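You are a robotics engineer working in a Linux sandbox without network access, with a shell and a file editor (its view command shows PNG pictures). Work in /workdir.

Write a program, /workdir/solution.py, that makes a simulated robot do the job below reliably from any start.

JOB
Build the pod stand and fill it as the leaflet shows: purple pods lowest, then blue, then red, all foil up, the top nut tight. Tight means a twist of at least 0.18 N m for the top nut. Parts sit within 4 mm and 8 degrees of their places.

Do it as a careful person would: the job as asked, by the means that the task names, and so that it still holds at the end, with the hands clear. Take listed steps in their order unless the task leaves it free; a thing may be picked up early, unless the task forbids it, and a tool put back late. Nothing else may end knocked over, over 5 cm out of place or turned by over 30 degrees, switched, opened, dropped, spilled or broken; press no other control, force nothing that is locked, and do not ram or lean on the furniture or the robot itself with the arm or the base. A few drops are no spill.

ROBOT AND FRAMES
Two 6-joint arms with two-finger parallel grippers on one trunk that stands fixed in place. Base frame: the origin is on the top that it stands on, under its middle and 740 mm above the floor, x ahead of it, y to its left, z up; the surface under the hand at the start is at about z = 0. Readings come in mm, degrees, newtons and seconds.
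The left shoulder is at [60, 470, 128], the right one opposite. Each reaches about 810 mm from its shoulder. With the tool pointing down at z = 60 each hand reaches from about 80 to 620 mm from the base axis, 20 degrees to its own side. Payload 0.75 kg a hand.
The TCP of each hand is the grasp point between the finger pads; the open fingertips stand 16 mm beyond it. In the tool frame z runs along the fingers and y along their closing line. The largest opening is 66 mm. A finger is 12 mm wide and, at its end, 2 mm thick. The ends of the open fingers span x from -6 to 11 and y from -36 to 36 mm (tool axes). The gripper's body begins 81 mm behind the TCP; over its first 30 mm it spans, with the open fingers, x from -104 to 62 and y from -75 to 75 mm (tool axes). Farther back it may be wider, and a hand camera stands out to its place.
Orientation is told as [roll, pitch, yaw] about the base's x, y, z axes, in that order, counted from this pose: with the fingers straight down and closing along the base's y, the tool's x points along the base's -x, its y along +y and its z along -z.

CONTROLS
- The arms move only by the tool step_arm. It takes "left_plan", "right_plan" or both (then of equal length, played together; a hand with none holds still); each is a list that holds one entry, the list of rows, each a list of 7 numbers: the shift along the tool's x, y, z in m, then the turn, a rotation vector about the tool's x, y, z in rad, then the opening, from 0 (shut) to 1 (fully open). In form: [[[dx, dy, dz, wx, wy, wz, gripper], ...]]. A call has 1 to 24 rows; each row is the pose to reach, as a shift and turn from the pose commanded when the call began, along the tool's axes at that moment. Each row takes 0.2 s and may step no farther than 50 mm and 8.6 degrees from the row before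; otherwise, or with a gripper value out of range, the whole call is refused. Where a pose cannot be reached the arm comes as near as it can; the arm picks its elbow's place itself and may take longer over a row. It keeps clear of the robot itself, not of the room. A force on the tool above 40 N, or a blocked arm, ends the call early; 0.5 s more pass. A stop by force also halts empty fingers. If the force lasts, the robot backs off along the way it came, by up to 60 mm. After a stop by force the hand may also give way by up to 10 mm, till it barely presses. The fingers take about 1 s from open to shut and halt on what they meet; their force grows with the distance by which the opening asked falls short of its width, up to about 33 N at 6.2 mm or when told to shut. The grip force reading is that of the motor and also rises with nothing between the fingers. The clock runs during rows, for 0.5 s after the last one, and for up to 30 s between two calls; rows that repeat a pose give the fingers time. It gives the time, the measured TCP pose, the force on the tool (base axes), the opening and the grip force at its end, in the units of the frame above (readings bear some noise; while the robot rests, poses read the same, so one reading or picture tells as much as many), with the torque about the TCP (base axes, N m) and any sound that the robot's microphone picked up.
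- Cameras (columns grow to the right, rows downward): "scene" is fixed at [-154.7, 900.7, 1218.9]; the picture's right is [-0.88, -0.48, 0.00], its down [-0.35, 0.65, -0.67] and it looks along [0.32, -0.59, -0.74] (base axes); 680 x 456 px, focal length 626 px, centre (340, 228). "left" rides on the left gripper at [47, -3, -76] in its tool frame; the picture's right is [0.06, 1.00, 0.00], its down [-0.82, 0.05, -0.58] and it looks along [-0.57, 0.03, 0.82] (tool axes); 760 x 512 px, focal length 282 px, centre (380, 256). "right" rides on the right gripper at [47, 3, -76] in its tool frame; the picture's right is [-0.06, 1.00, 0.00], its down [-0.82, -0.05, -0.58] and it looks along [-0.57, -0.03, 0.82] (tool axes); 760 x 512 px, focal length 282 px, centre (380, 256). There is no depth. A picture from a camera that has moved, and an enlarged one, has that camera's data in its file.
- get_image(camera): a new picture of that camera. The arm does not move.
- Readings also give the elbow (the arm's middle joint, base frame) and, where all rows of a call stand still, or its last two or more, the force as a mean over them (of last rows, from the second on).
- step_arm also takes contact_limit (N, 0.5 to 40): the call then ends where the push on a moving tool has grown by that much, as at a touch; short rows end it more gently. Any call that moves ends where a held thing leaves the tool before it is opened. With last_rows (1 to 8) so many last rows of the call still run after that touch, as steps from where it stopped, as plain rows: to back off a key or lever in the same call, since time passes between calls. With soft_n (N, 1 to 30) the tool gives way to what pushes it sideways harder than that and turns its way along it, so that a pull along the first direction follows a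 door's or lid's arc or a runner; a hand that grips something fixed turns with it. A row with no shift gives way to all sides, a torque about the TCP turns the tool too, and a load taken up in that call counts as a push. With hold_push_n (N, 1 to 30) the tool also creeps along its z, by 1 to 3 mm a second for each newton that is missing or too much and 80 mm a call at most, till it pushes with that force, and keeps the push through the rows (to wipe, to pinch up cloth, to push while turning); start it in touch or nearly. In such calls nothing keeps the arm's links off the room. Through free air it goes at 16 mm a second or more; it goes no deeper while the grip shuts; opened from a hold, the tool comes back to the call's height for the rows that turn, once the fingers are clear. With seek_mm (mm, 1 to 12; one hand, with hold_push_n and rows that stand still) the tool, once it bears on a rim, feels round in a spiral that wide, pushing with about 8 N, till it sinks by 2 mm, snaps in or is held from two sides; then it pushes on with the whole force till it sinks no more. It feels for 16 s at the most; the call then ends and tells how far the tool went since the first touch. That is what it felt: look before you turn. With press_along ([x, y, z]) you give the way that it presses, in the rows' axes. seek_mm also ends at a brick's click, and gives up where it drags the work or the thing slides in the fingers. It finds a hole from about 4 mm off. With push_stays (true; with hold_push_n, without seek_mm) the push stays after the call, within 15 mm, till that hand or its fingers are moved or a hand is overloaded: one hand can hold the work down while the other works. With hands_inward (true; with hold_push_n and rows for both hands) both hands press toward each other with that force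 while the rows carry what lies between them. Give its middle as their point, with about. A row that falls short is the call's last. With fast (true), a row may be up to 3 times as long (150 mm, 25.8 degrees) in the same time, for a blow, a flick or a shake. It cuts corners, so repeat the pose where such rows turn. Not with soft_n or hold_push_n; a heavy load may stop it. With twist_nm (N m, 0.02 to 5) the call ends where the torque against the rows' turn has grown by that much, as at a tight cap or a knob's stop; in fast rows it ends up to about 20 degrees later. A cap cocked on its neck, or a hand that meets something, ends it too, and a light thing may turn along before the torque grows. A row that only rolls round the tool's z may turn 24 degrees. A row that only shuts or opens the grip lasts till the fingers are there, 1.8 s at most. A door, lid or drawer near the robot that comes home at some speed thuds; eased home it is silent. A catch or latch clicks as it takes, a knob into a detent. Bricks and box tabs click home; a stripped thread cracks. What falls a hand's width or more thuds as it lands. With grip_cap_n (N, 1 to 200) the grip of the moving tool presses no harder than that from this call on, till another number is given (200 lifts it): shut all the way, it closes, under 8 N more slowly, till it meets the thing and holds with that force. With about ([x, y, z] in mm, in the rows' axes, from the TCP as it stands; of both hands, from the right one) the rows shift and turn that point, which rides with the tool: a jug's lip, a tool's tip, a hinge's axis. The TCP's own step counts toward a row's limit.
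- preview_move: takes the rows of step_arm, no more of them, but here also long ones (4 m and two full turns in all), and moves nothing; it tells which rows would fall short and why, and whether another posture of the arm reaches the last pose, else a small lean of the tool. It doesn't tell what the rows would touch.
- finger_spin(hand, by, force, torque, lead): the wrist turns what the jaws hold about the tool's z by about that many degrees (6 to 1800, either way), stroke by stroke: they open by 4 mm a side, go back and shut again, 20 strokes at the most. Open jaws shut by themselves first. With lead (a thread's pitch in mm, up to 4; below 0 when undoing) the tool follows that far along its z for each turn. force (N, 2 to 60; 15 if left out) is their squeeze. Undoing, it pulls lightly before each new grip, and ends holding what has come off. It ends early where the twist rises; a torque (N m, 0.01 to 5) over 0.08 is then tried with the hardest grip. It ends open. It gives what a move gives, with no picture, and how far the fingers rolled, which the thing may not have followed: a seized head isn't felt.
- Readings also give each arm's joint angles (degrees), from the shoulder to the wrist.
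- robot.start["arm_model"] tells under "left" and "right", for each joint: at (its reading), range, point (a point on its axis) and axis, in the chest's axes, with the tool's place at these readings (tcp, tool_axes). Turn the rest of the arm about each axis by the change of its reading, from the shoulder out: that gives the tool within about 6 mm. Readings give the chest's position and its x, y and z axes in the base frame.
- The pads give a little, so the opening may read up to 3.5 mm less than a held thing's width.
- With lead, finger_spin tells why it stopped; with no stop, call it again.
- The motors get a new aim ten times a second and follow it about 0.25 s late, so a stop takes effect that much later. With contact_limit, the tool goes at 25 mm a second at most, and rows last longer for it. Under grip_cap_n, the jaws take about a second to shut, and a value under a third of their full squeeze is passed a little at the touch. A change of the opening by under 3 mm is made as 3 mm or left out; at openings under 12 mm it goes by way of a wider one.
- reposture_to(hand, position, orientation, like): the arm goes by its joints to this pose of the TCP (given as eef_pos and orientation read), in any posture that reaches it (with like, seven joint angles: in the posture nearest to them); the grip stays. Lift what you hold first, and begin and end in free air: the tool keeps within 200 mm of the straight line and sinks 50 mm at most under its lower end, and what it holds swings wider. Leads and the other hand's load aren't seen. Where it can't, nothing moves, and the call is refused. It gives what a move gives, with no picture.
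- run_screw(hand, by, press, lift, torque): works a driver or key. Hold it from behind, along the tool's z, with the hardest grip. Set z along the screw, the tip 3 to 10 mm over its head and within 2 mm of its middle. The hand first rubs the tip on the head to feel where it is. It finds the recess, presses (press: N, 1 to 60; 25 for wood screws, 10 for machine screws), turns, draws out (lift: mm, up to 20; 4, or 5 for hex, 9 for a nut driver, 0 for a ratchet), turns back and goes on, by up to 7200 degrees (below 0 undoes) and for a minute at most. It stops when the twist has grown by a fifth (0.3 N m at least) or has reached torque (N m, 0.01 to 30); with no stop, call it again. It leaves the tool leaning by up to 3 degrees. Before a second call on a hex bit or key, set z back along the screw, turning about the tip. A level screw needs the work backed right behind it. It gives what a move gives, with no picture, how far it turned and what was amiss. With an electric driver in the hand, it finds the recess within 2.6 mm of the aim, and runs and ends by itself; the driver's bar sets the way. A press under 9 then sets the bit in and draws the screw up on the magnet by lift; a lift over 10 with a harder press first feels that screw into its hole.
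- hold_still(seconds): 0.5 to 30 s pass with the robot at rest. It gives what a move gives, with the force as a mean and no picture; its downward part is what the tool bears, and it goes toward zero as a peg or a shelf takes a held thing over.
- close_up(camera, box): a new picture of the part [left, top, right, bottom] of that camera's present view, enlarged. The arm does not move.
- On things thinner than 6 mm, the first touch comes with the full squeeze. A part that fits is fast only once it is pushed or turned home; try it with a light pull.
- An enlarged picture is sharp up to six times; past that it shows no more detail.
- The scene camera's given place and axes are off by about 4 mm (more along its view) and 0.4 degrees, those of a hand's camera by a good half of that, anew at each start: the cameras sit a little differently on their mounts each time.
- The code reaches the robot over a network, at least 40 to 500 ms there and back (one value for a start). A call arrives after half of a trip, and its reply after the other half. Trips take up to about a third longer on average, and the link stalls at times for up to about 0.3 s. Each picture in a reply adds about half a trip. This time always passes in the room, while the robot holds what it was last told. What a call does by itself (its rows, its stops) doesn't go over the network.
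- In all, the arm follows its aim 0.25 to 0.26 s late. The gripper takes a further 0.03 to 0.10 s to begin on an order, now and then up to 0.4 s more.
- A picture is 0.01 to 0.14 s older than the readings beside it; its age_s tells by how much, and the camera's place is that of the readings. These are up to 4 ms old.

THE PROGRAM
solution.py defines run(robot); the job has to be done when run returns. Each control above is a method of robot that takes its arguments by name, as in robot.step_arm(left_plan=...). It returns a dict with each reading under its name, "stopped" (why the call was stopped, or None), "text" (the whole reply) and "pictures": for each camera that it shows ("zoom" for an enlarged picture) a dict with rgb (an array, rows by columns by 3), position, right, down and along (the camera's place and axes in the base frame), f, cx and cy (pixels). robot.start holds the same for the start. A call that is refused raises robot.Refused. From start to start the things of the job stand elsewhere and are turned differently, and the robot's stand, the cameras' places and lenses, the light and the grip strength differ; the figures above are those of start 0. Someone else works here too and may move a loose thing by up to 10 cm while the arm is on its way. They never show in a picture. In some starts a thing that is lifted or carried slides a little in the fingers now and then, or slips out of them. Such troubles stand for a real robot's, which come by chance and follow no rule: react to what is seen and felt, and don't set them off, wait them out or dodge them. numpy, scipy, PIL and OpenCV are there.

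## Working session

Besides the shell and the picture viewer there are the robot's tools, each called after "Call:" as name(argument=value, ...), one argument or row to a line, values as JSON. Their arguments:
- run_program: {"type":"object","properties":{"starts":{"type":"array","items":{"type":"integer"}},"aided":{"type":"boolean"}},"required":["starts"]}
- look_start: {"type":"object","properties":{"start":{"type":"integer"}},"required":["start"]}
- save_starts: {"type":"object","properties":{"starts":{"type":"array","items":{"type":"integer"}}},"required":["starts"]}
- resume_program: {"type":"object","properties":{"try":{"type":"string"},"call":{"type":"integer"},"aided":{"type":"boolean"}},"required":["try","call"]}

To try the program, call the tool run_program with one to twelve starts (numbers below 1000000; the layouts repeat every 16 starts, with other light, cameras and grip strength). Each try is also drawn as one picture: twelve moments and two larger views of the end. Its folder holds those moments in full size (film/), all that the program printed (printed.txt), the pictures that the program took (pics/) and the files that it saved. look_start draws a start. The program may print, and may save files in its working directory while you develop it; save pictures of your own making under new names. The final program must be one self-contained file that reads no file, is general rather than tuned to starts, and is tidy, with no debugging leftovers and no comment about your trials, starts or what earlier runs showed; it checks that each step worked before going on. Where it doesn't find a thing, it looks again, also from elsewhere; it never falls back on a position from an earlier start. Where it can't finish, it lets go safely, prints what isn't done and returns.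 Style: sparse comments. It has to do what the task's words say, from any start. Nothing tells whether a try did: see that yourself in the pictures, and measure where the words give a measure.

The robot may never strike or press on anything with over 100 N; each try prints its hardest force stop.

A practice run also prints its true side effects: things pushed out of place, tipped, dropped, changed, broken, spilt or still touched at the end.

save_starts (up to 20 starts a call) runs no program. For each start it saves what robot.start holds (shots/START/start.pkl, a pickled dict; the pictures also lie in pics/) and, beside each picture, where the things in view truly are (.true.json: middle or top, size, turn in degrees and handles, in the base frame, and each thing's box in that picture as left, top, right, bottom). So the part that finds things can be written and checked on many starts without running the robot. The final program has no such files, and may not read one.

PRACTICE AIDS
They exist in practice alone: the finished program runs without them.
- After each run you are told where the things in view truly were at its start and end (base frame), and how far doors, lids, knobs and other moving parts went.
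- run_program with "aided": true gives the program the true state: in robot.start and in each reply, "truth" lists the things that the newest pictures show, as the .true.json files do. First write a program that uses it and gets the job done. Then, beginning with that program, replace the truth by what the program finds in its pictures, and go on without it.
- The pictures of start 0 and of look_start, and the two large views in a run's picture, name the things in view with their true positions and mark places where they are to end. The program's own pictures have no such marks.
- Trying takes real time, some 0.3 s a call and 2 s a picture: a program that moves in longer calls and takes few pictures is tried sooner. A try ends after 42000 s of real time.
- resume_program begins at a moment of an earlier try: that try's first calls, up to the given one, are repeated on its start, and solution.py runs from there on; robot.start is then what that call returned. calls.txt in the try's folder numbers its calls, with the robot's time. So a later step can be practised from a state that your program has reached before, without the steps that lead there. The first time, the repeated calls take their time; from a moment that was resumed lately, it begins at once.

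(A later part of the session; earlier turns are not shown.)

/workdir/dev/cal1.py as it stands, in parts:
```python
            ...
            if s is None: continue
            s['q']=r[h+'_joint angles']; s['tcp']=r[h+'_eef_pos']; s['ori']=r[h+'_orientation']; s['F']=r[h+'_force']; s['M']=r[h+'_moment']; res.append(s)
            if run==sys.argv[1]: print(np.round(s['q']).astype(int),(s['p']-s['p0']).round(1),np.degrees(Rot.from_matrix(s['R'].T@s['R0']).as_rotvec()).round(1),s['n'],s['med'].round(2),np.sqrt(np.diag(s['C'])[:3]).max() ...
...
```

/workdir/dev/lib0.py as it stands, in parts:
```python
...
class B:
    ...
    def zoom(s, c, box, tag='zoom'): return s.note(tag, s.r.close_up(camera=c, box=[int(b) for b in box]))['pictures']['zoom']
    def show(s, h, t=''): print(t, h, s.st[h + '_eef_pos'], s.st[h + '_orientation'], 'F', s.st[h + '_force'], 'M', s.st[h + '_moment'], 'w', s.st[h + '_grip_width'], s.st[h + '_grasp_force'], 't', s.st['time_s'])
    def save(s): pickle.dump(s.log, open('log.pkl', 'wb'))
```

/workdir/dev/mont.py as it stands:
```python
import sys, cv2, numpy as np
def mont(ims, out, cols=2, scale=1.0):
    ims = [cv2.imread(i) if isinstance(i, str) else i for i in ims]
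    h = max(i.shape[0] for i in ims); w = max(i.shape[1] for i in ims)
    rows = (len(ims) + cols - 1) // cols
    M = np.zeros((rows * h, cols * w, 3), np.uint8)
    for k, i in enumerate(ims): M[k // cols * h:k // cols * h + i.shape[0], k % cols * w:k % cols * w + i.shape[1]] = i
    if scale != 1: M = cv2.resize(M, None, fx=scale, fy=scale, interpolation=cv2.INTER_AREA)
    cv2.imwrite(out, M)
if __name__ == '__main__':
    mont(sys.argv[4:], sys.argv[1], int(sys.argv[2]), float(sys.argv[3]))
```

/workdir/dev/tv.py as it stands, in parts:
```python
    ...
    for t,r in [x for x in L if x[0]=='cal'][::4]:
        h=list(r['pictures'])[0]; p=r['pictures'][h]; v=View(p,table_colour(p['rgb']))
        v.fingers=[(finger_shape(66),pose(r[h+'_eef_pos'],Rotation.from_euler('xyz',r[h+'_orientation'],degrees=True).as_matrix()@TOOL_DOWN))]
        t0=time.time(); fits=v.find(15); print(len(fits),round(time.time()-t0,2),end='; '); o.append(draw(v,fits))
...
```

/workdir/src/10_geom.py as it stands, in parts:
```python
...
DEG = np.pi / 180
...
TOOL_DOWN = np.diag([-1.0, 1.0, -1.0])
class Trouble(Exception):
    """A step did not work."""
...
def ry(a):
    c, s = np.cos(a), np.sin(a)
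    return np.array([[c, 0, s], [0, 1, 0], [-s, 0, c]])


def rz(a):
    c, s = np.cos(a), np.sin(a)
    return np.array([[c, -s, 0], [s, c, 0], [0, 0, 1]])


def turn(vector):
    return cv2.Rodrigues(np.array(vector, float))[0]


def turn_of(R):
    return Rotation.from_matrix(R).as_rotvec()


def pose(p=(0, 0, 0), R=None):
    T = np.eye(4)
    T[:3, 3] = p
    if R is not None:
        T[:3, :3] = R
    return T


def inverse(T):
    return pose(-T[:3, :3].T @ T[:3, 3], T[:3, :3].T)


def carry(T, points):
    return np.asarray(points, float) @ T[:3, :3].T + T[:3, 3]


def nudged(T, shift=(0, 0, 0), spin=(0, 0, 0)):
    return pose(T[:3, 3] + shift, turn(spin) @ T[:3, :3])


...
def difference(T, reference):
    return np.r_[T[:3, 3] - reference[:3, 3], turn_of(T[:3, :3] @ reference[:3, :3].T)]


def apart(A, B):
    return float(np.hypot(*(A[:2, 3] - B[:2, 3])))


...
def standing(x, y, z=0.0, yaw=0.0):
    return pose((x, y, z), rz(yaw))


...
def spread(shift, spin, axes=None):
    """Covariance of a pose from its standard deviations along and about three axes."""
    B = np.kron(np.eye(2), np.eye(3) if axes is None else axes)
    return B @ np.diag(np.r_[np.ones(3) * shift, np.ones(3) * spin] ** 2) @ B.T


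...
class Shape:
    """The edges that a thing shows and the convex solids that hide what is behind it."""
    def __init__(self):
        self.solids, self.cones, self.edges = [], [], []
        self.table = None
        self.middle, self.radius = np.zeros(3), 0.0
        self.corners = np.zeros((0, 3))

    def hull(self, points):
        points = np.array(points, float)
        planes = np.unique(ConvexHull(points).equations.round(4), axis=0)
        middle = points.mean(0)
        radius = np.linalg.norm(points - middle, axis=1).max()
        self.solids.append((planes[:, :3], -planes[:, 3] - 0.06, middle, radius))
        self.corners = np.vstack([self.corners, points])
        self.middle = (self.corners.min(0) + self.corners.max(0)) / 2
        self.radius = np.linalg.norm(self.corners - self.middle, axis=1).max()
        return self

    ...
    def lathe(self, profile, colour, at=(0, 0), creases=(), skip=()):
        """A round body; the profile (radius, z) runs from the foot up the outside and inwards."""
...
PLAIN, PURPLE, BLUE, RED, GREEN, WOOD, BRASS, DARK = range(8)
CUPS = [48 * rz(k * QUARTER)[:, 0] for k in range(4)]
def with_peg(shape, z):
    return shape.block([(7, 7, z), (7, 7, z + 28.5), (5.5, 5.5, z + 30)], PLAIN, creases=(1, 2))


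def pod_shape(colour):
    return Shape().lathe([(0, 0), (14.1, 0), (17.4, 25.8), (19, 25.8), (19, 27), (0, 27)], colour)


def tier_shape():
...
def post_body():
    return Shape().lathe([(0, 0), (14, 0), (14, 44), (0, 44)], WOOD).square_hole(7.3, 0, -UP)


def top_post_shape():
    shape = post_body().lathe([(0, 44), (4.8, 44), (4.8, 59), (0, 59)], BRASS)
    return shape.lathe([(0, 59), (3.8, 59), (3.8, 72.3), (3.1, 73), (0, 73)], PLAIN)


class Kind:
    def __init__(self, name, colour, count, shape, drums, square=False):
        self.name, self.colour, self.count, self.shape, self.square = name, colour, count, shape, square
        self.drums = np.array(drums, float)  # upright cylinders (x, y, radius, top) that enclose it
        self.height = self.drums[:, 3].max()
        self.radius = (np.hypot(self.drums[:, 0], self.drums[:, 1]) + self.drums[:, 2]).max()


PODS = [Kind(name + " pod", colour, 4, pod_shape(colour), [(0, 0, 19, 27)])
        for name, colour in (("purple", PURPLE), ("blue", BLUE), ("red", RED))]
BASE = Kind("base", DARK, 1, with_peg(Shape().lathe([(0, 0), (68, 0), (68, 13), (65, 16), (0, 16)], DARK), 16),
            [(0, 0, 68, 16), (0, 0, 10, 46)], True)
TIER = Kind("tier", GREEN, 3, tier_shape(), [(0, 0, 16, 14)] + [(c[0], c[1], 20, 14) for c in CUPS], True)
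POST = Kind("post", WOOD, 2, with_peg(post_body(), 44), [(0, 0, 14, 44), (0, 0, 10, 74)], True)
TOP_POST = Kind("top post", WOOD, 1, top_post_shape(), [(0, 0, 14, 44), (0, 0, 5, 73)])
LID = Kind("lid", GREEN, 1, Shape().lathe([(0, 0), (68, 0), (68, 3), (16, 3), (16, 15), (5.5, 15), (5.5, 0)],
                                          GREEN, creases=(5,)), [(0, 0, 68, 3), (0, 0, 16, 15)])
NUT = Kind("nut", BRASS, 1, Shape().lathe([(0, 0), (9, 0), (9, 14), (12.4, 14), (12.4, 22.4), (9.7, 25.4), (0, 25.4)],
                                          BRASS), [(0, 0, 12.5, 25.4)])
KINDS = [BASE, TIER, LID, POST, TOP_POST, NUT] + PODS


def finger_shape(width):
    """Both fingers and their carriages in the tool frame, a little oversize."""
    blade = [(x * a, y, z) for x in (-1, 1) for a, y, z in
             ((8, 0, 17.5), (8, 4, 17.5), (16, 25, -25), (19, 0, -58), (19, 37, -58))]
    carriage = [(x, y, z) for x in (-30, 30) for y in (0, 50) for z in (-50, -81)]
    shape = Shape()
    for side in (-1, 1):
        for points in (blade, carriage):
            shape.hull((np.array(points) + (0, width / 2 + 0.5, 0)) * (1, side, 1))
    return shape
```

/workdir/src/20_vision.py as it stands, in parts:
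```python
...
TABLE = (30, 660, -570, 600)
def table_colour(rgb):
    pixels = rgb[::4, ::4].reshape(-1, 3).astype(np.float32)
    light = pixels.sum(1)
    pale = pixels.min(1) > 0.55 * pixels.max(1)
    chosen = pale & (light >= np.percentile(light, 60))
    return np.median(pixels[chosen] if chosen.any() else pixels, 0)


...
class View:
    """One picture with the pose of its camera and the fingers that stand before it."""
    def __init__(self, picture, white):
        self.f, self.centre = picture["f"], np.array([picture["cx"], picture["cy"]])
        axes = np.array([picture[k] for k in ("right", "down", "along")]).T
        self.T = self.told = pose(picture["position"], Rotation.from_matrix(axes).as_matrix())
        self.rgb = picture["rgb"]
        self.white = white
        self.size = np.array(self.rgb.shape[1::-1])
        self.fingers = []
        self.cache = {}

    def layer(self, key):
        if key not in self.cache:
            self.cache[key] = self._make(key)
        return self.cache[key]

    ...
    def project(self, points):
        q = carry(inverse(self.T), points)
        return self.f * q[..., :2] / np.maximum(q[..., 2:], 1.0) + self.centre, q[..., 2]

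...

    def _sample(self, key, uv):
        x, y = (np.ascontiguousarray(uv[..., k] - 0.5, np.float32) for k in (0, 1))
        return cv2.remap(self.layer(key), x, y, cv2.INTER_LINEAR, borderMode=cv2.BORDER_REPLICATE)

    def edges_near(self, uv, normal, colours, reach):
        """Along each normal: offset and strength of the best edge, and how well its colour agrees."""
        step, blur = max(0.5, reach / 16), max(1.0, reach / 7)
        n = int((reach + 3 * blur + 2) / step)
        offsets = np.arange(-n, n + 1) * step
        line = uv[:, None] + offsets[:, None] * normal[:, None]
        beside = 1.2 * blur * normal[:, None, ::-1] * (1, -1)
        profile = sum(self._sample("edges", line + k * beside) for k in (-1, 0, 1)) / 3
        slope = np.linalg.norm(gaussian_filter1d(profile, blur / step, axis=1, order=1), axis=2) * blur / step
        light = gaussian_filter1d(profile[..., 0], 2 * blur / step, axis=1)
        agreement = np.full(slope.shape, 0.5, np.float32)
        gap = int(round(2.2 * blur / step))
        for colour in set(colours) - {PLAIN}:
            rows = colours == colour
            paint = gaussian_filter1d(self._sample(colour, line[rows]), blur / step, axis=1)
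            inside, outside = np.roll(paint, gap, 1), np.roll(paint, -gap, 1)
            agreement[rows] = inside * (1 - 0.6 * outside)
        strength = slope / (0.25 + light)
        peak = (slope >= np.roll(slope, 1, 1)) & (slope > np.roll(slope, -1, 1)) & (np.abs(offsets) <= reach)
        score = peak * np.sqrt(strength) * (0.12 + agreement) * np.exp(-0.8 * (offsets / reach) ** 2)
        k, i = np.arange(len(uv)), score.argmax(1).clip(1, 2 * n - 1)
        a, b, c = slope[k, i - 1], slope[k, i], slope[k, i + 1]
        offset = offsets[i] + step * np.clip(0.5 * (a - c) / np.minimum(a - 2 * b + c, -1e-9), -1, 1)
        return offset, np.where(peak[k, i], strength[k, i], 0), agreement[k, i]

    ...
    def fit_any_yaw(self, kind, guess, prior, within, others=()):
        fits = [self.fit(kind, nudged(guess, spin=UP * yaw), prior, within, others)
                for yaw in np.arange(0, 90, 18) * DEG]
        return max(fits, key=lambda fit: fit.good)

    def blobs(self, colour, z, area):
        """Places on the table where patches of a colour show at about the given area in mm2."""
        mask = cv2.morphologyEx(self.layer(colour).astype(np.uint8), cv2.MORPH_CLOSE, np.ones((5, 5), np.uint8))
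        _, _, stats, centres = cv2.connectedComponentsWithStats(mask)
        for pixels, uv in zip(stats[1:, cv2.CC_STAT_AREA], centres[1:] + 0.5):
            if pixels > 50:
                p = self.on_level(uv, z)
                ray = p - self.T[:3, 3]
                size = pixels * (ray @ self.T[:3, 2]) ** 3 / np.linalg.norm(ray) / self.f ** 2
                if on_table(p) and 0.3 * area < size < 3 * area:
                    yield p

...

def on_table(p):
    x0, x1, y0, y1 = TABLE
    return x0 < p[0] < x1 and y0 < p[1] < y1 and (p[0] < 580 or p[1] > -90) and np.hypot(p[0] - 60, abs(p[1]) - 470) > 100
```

```bash
cd /workdir && cat > src/30_arm.py <<'EOF'


# ---------------------------------------------------------------- arms

UPPER, FORE, HAND, BEND = 305.94, 300.0, 199.7, 11.31 * DEG
JOINT_RANGE = np.array([(-168, 168), (-100, 66), (10, 168), (-168, 168), (20, 120), (-168, 168)]) * DEG
OPEN = 66.0
# how far the joint zeros, the foot's place and lean and the camera's mount may be from what is read
ERROR_SPREAD = np.r_[np.array([0.5, 0.5, 0.5, 3, 3, 3]) * DEG, 7, 7, 3, 0.3 * DEG, 0.3 * DEG, 3, 3, 3, [0.3 * DEG] * 3]


def tool_of(q):
    fore = rz(q[0]) @ ry(q[1] + q[2])
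    R = fore @ rz(q[3]) @ ry(q[4]) @ rz(q[5])
    return pose(UPPER * (rz(q[0]) @ ry(q[1] + BEND))[:, 2] + FORE * fore[:, 2] + HAND * R[:, 2], R)


def joints_of(T):
    wrist = T[:3, 3] - HAND * T[:3, 2]
    d = np.linalg.norm(wrist)
    lean = np.arctan2(np.hypot(wrist[0], wrist[1]), wrist[2])
    a, b = (np.arccos(np.clip((u * u + d * d - v * v) / (2 * u * d), -1, 1)) for u, v in ((UPPER, FORE), (FORE, UPPER)))
    swing = np.arctan2(wrist[1], wrist[0])
    M = (rz(swing) @ ry(lean + b)).T @ T[:3, :3]
    return np.array([swing, lean - a - BEND, a + b + BEND, np.arctan2(M[1, 2], M[0, 2]),
                     np.arccos(np.clip(M[2, 2], -1, 1)), np.arctan2(M[2, 1], -M[2, 0])]) if a > 0 else None


class Friction:
    """Learns by how much each motor's aim has to lead its joint."""

    def __init__(self):
        self.extra = np.zeros((6, 2))  # added to the sag and to the drag
        self.cov = np.tile(np.eye(2) * (0.15 * DEG) ** 2, (6, 1, 1))

    def band(self, q):
        T = tool_of(q)
        out = rz(q[0])[:, 0]
        load = (UPPER * np.sin(q[1] + BEND) + out @ (2 * T[:3, 3] - HAND * T[:3, 2])) / 1070
        sag = np.array([0, -1.05 * load, -0.57, 0, -0.45 * out @ T[:3, 2], 0]) * DEG
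        drag = np.array([0.25, 0.7 * max(load, 0.3), 0.42, 0.12, 0.13, 0.25]) * DEG
        return sag + self.extra[:, 0], np.maximum(drag + self.extra[:, 1], 0.03 * DEG)

    def learn(self, before, q, aim, side):
        sag, drag = self.band(q)
        surprise = aim - q - sag - side * drag
        travel = min(np.abs(q - before).max() / (20 * DEG), 1)
        for j in np.flatnonzero((np.abs(side) > 0.99) & (((q - before) * side > 0.1 * DEG) | (surprise * side > 0))):
            P = self.cov[j] + np.diag([0.04 + 0.1 * travel, 0.02]) ** 2 * DEG ** 2
            h = np.array([1, side[j]])
            gain = P @ h / (h @ P @ h + (0.07 * DEG) ** 2)
            self.extra[j] = np.clip(self.extra[j] + gain * surprise[j], -0.7 * DEG, 0.7 * DEG)
            self.cov[j] = P - np.outer(gain, h @ P)


class Interrupted(Trouble):
    """The robot ended a move early."""


class Arm:
    def __init__(self, robot, side):
        self.robot, self.side = robot, side
        self.sign = 1 if side == "left" else -1
        self.shoulder = pose((60, 470 * self.sign, 128))
        self.errors = np.zeros(len(ERROR_SPREAD))
        self.friction = Friction()
        self.opening = OPEN
        self.held = self.grasp = self.aim = None
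        self.note(robot.start)
        picture = robot.start["pictures"][side]
        self.white = table_colour(picture["rgb"])
        self.mount = inverse(self.shoulder @ tool_of(self.q)) @ View(picture, self.white).told

    def note(self, reply):
        self.reply = reply
        R = Rotation.from_euler("xyz", self.reading("orientation"), degrees=True).as_matrix() @ TOOL_DOWN
        self.q = joints_of(inverse(self.shoulder) @ pose(self.reading("eef_pos"), R))
        self.width = float(self.reading("grip_width"))

    def reading(self, name):
        return np.array(self.reply[f"{self.side}_{name}"], float)

    def foot(self, errors):
        return nudged(self.shoulder, errors[6:9], (errors[9], errors[10], 0))

    def tool(self, q=None, errors=None):
        """Where the tool truly is at these joint readings."""
        q, errors = self.q if q is None else q, self.errors if errors is None else errors
        return self.foot(errors) @ tool_of(q + errors[:6])

    def camera(self, q, errors):
        return self.tool(q, errors) @ self.mount @ pose(errors[11:14], turn(errors[14:17]))

    def joints(self, T):
        q = joints_of(inverse(self.foot(self.errors)) @ T)
        if q is not None:
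            q = q - self.errors[:6]
            if (JOINT_RANGE[:, 0] < q).all() and (q < JOINT_RANGE[:, 1]).all():
                return q

    def look(self, towards=None, zoom=1.0):
        """A picture, enlarged around a point if one is given."""
        if towards is None:
            picture = self.robot.get_image(camera=self.side)["pictures"][self.side]
        else:
            whole = View(self.robot.start["pictures"][self.side], self.white)
            whole.T = self.camera(self.q, self.errors)
            half = whole.size / zoom / 2
            middle = np.clip(whole.project(towards)[0], half, whole.size - half)
            box = [int(round(v)) for v in np.r_[middle - half, middle + half]]
            picture = self.robot.close_up(camera=self.side, box=box)["pictures"]["zoom"]
        view = View(picture, self.white)
        view.q = self.q = joints_of(inverse(self.shoulder) @ view.told @ inverse(self.mount))
        view.T = self.camera(self.q, self.errors)
        view.fingers = [(finger_shape(self.width), self.tool())]
        return view

    def anchor(self):
        """Gives the motors a known aim at the place where the arm is."""
        aim = self.q + self.friction.band(self.q)[0]
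        T = self.shoulder @ tool_of(aim)
        angles = Rotation.from_matrix(T[:3, :3] @ TOOL_DOWN).as_euler("xyz", degrees=True)
        self.note(self.robot.reposture_to(hand=self.side, position=T[:3, 3].tolist(), orientation=angles.tolist(),
                                          like=self.reading("joint angles").tolist()))
        self.aim = aim

    def play(self, aims, **options):
        back = inverse(tool_of(self.aim))
        steps = [back @ tool_of(aim) for aim in aims]
        rows = [np.r_[T[:3, 3] / 1000, turn_of(T[:3, :3]), self.opening / OPEN].tolist() for T in steps]
        self.note(self.robot.step_arm(**{self.side + "_plan": [rows]}, **options))
        self.aim = aims[-1]
        if self.reply["stopped"]:
            self.aim = None
            raise Interrupted(self.reply["stopped"])

    def follow(self, path, stride=34.0, touching=False, **options):
        """Eases through a list of joint positions, at most stride mm a row."""
        if self.aim is None:
            self.anchor()
        fine = [self.q]
        for q in path:
            fine += list(np.linspace(fine[-1], q, 2 + int(np.abs(q - fine[-1]).max() / (3 * DEG)))[1:])
        tools = [tool_of(q) for q in fine]
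        steps = np.array([difference(B, A) for A, B in zip(tools, tools[1:])])
        rows = np.maximum(np.linalg.norm(steps[:, :3], axis=1) / stride,
                          np.linalg.norm(steps[:, 3:], axis=1) / min(stride * 0.5 * DEG, 6.3 * DEG))
        along = np.r_[0, np.cumsum(rows + 1e-9)]
        bounds = np.linspace(0, along[-1], 2 + int(along[-1] / 20))
        for begin, end in zip(bounds, bounds[1:]):
            n = int(np.ceil(end - begin))
            shares = np.r_[0.5, np.ones(n - 1), 0.5] if n > 1 else np.ones(1)
            marks = begin + (end - begin) * np.cumsum(shares) / shares.sum()
            self._lead([np.array([np.interp(m, along, c) for c in np.transpose(fine)]) for m in marks], touching, options)

    def _lead(self, stations, touching, options):
        before = last = self.q
        sag, drag = self.friction.band(last)
        side = np.clip((self.aim - last - sag) / drag, -1, 1)
        aims = []
        for q in stations:
            side = np.clip(side + (q - last) / (0.02 * DEG), -1, 1)
            sag, drag = self.friction.band(q)
            aims.append(q + sag + 0.9 * side * drag)
            last = q
        self.play(aims + aims[-1:], **options)
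        if not touching:
            self.friction.learn(before, self.q, self.aim, side)

    def line(self, T, start=None):
        """Joint positions along the straight way to a tool pose, or None where it is out of reach."""
        start = self.tool() if start is None else start
        d = difference(T, start)
        n = 1 + int(max(np.linalg.norm(d[:3]) / 8, np.linalg.norm(d[3:]) / (4 * DEG)))
        path = [self.joints(nudged(start, d[:3] * k / n, d[3:] * k / n)) for k in range(1, n + 1)]
        return None if any(q is None for q in path) else path

    def glide(self, T, stride=16.0, start=None, **options):
        path = self.line(T, start)
        if path is None:
            raise Trouble("a pose is out of reach")
        self.follow(path, stride, **options)

    def settle(self, T, within=0.6, tries=5):
        for _ in range(tries):
            d = difference(T, self.tool()) / (1, 1, 1.5, 1.2 * DEG, 1.2 * DEG, 1.2 * DEG)
            if max(np.linalg.norm(d[:3]), np.linalg.norm(d[3:])) < within:
                break
            self.glide(T, 8.0)

    def set_fingers(self, opening, force=200):
        if self.aim is None:
            self.anchor()
        self.opening = min(opening, OPEN)
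        self.play([self.aim] * 2, grip_cap_n=force)
EOF
python - <<'EOF'
import re
s=open('/workdir/src/20_vision.py').read()
a=s.index('    def blobs(self'); b=s.index('def on_table(p)')
new='''    def uncovered(self, others):
        """Mask of the pixels that neither the fingers nor the given things cover."""
        mask = np.ones(self.rgb.shape[:2], np.float32)
        for shape, T in self.fingers + list(others):
            for corners in shape.corners:
                uv, depth = self.project(carry(T, corners))
                if (depth > 3).sum() > 2:
                    cv2.fillConvexPoly(mask, cv2.convexHull(uv[depth > 3].clip(-2e4, 2e4).astype(np.int32)), 0)
        return mask

    def footprints(self, kind, mask):
        """Poses on the table at which the cross-sections of a standing thing show its colour."""
        step = 3
        x, y = np.meshgrid(np.arange(TABLE[0] - 60, TABLE[1] + 60, step), np.arange(TABLE[2] - 30, TABLE[3] + 60, step),
                           indexing="ij")
        u, v = np.mgrid[-84:85:step, -84:85:step] if kind.radius > 30 else np.mgrid[-33:34:step, -33:34:step]
        yaws = np.arange(0, 90, 7.5) * DEG if kind is TIER else [0.0]
        scores = np.zeros((len(yaws),) + x.shape)
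        for z, discs in kind.sections:
            uv, depth = self.project(np.dstack([x, y, np.full(x.shape, z)]))
            shown = sample(mask, uv, cv2.BORDER_CONSTANT) * (depth > 30) * (depth < 25 * kind.radius)
            paint = sample(self.layer(kind.colour), uv) * shown
            for score, yaw in zip(scores, yaws):
                distance = np.min([np.hypot(u - c[0], v - c[1]) - r
                                   for *at, r in discs for c in [rz(yaw)[:2, :2] @ at]], 0)
                for weight, zone in ((1, distance < 0), (-1 if kind.radius > 30 else -0.3, np.abs(distance - 9) < 5)):
                    kernel = (zone / zone.sum()).astype(np.float32)
                    painted, visible = (cv2.filter2D(a.astype(np.float32), -1, kernel) for a in (paint, shown))
                    score += weight * painted / np.maximum(visible, 0.6) / len(kind.sections)
        best, which = scores.max(0) * on_table(x, y), scores.argmax(0)
        for _ in range(kind.count + 3):
            i = np.unravel_index(best.argmax(), best.shape)
            if best[i] < 0.42:
                break
            yield standing(x[i], y[i], 0, yaws[which[i]])
            best[np.hypot(x - x[i], y - y[i]) < max(1.2 * kind.radius, 26)] = 0

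    def find(self, slack, others=()):
        """All the things that stand on the table; slack is the doubt about its height in mm."""
        prior = spread((15, 15, slack), (0.3 * DEG * slack, 0.3 * DEG * slack, 10 * DEG))
        mask, fits = self.uncovered(others), []
        for kind in KINDS:
            for guess in self.footprints(kind, mask):
                fit = self.fit(kind, guess, prior, 7, others)
                if kind in (BASE, POST) and fit.good > 0.4:
                    fit = self.fit_any_yaw(kind, fit.T, prior, 2.5, others)
                if fit.good > 0.68 and fit.seen > 0.55 and fit.size > 45:
                    fits.append(fit)
        kept = []
        for fit in sorted(fits, key=lambda fit: -fit.good):
            if all(apart(fit.T, other.T) > 24 for other in kept):
                kept.append(fit)
        return kept


def sample(image, uv, border=cv2.BORDER_REPLICATE):
    x, y = (np.ascontiguousarray(uv[..., k] - 0.5, np.float32) for k in (0, 1))
    return cv2.remap(image, x, y, cv2.INTER_LINEAR, borderMode=border)


def on_table(x, y):
    x0, x1, y0, y1 = TABLE
    return (x0 < x) & (x < x1) & (y0 < y) & (y < y1) & ((x < 580) | (y > -90)) & (np.hypot(x - 60, abs(y) - 470) > 100)
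'''
s=s[:a]+new
a=s.index('    def _sample(self'); b=s.index('    def edges_near')
s=s[:a]+s[b:]
s=s.replace('self._sample("edges", line + k * beside)','sample(self.layer("edges"), line + k * beside)').replace('self._sample(colour, line[rows])','sample(self.layer(colour), line[rows])')
s=s.replace('''        self.fingers = []
''','''        self.q, self.fingers = None, []
''')
open('/workdir/src/20_vision.py','w').write(s)
s=open('/workdir/src/10_geom.py').read()
s=s.replace('''        self.solids, self.cones, self.edges = [], [], []
        self.table = None
        self.middle, self.radius = np.zeros(3), 0.0
        self.corners = np.zeros((0, 3))
''','''        self.solids, self.corners, self.cones, self.edges = [], [], [], []
        self.table = None
        self.middle, self.radius = np.zeros(3), 0.0
''').replace('''        self.corners = np.vstack([self.corners, points])
        self.middle = (self.corners.min(0) + self.corners.max(0)) / 2
        self.radius = np.linalg.norm(self.corners - self.middle, axis=1).max()
''','''        self.corners.append(points)
        corners = np.vstack(self.corners)
        self.middle = (corners.min(0) + corners.max(0)) / 2
        self.radius = np.linalg.norm(corners - self.middle, axis=1).max()
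''')
a=s.index('class Kind:'); b=s.index('def finger_shape')
s=s[:a]+'''class Kind:
    def __init__(self, name, colour, count, shape, drums, sections, square=False):
        self.name, self.colour, self.count, self.shape, self.square = name, colour, count, shape, square
        self.drums = np.array(drums, float)  # upright cylinders (x, y, radius, top) that enclose it
        self.sections = [(z, [(0, 0, r)] if r else self.drums[:, :3]) for z, r in sections]
        self.height = self.drums[:, 3].max()
        self.radius = (np.hypot(self.drums[:, 0], self.drums[:, 1]) + self.drums[:, 2]).max()


PODS = [Kind(name + " pod", colour, 4, pod_shape(colour), [(0, 0, 19, 27)], [(2, 14), (27, 19)])
        for name, colour in (("purple", PURPLE), ("blue", BLUE), ("red", RED))]
BASE = Kind("base", DARK, 1, with_peg(Shape().lathe([(0, 0), (68, 0), (68, 13), (65, 16), (0, 16)], DARK), 16),
            [(0, 0, 68, 16), (0, 0, 10, 46)], [(10, 68)], True)
TIER = Kind("tier", GREEN, 3, tier_shape(), [(0, 0, 16, 14)] + [(c[0], c[1], 20, 14) for c in CUPS], [(8, None)], True)
POST = Kind("post", WOOD, 2, with_peg(post_body(), 44), [(0, 0, 14, 44), (0, 0, 10, 74)], [(2, 14), (34, 14)], True)
TOP_POST = Kind("top post", WOOD, 1, top_post_shape(), [(0, 0, 14, 44), (0, 0, 5, 73)], [(2, 14), (34, 14)])
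LID = Kind("lid", GREEN, 1, Shape().lathe([(0, 0), (68, 0), (68, 3), (16, 3), (16, 15), (5.5, 15), (5.5, 0)],
                                          GREEN, creases=(5,)), [(0, 0, 68, 3), (0, 0, 16, 15)], [(2, 68)])
NUT = Kind("nut", BRASS, 1, Shape().lathe([(0, 0), (9, 0), (9, 14), (12.4, 14), (12.4, 22.4), (9.7, 25.4), (0, 25.4)],
                                          BRASS), [(0, 0, 12.5, 25.4)], [(2, 9), (19, 12.4)])
KINDS = [BASE, TIER, LID, POST, TOP_POST, NUT] + PODS


'''+s[b:]
open('/workdir/src/10_geom.py','w').write(s)
EOF
rm -f /tmp/a.png; python dev/tv.py
```

```text
9 0.88; 8 0.7; 5 0.84; 4 0.68; 9 0.84; 5 0.77; 5 0.96; 5 0.72; 6 0.87; 4 0.8; 4 0.83; 
```

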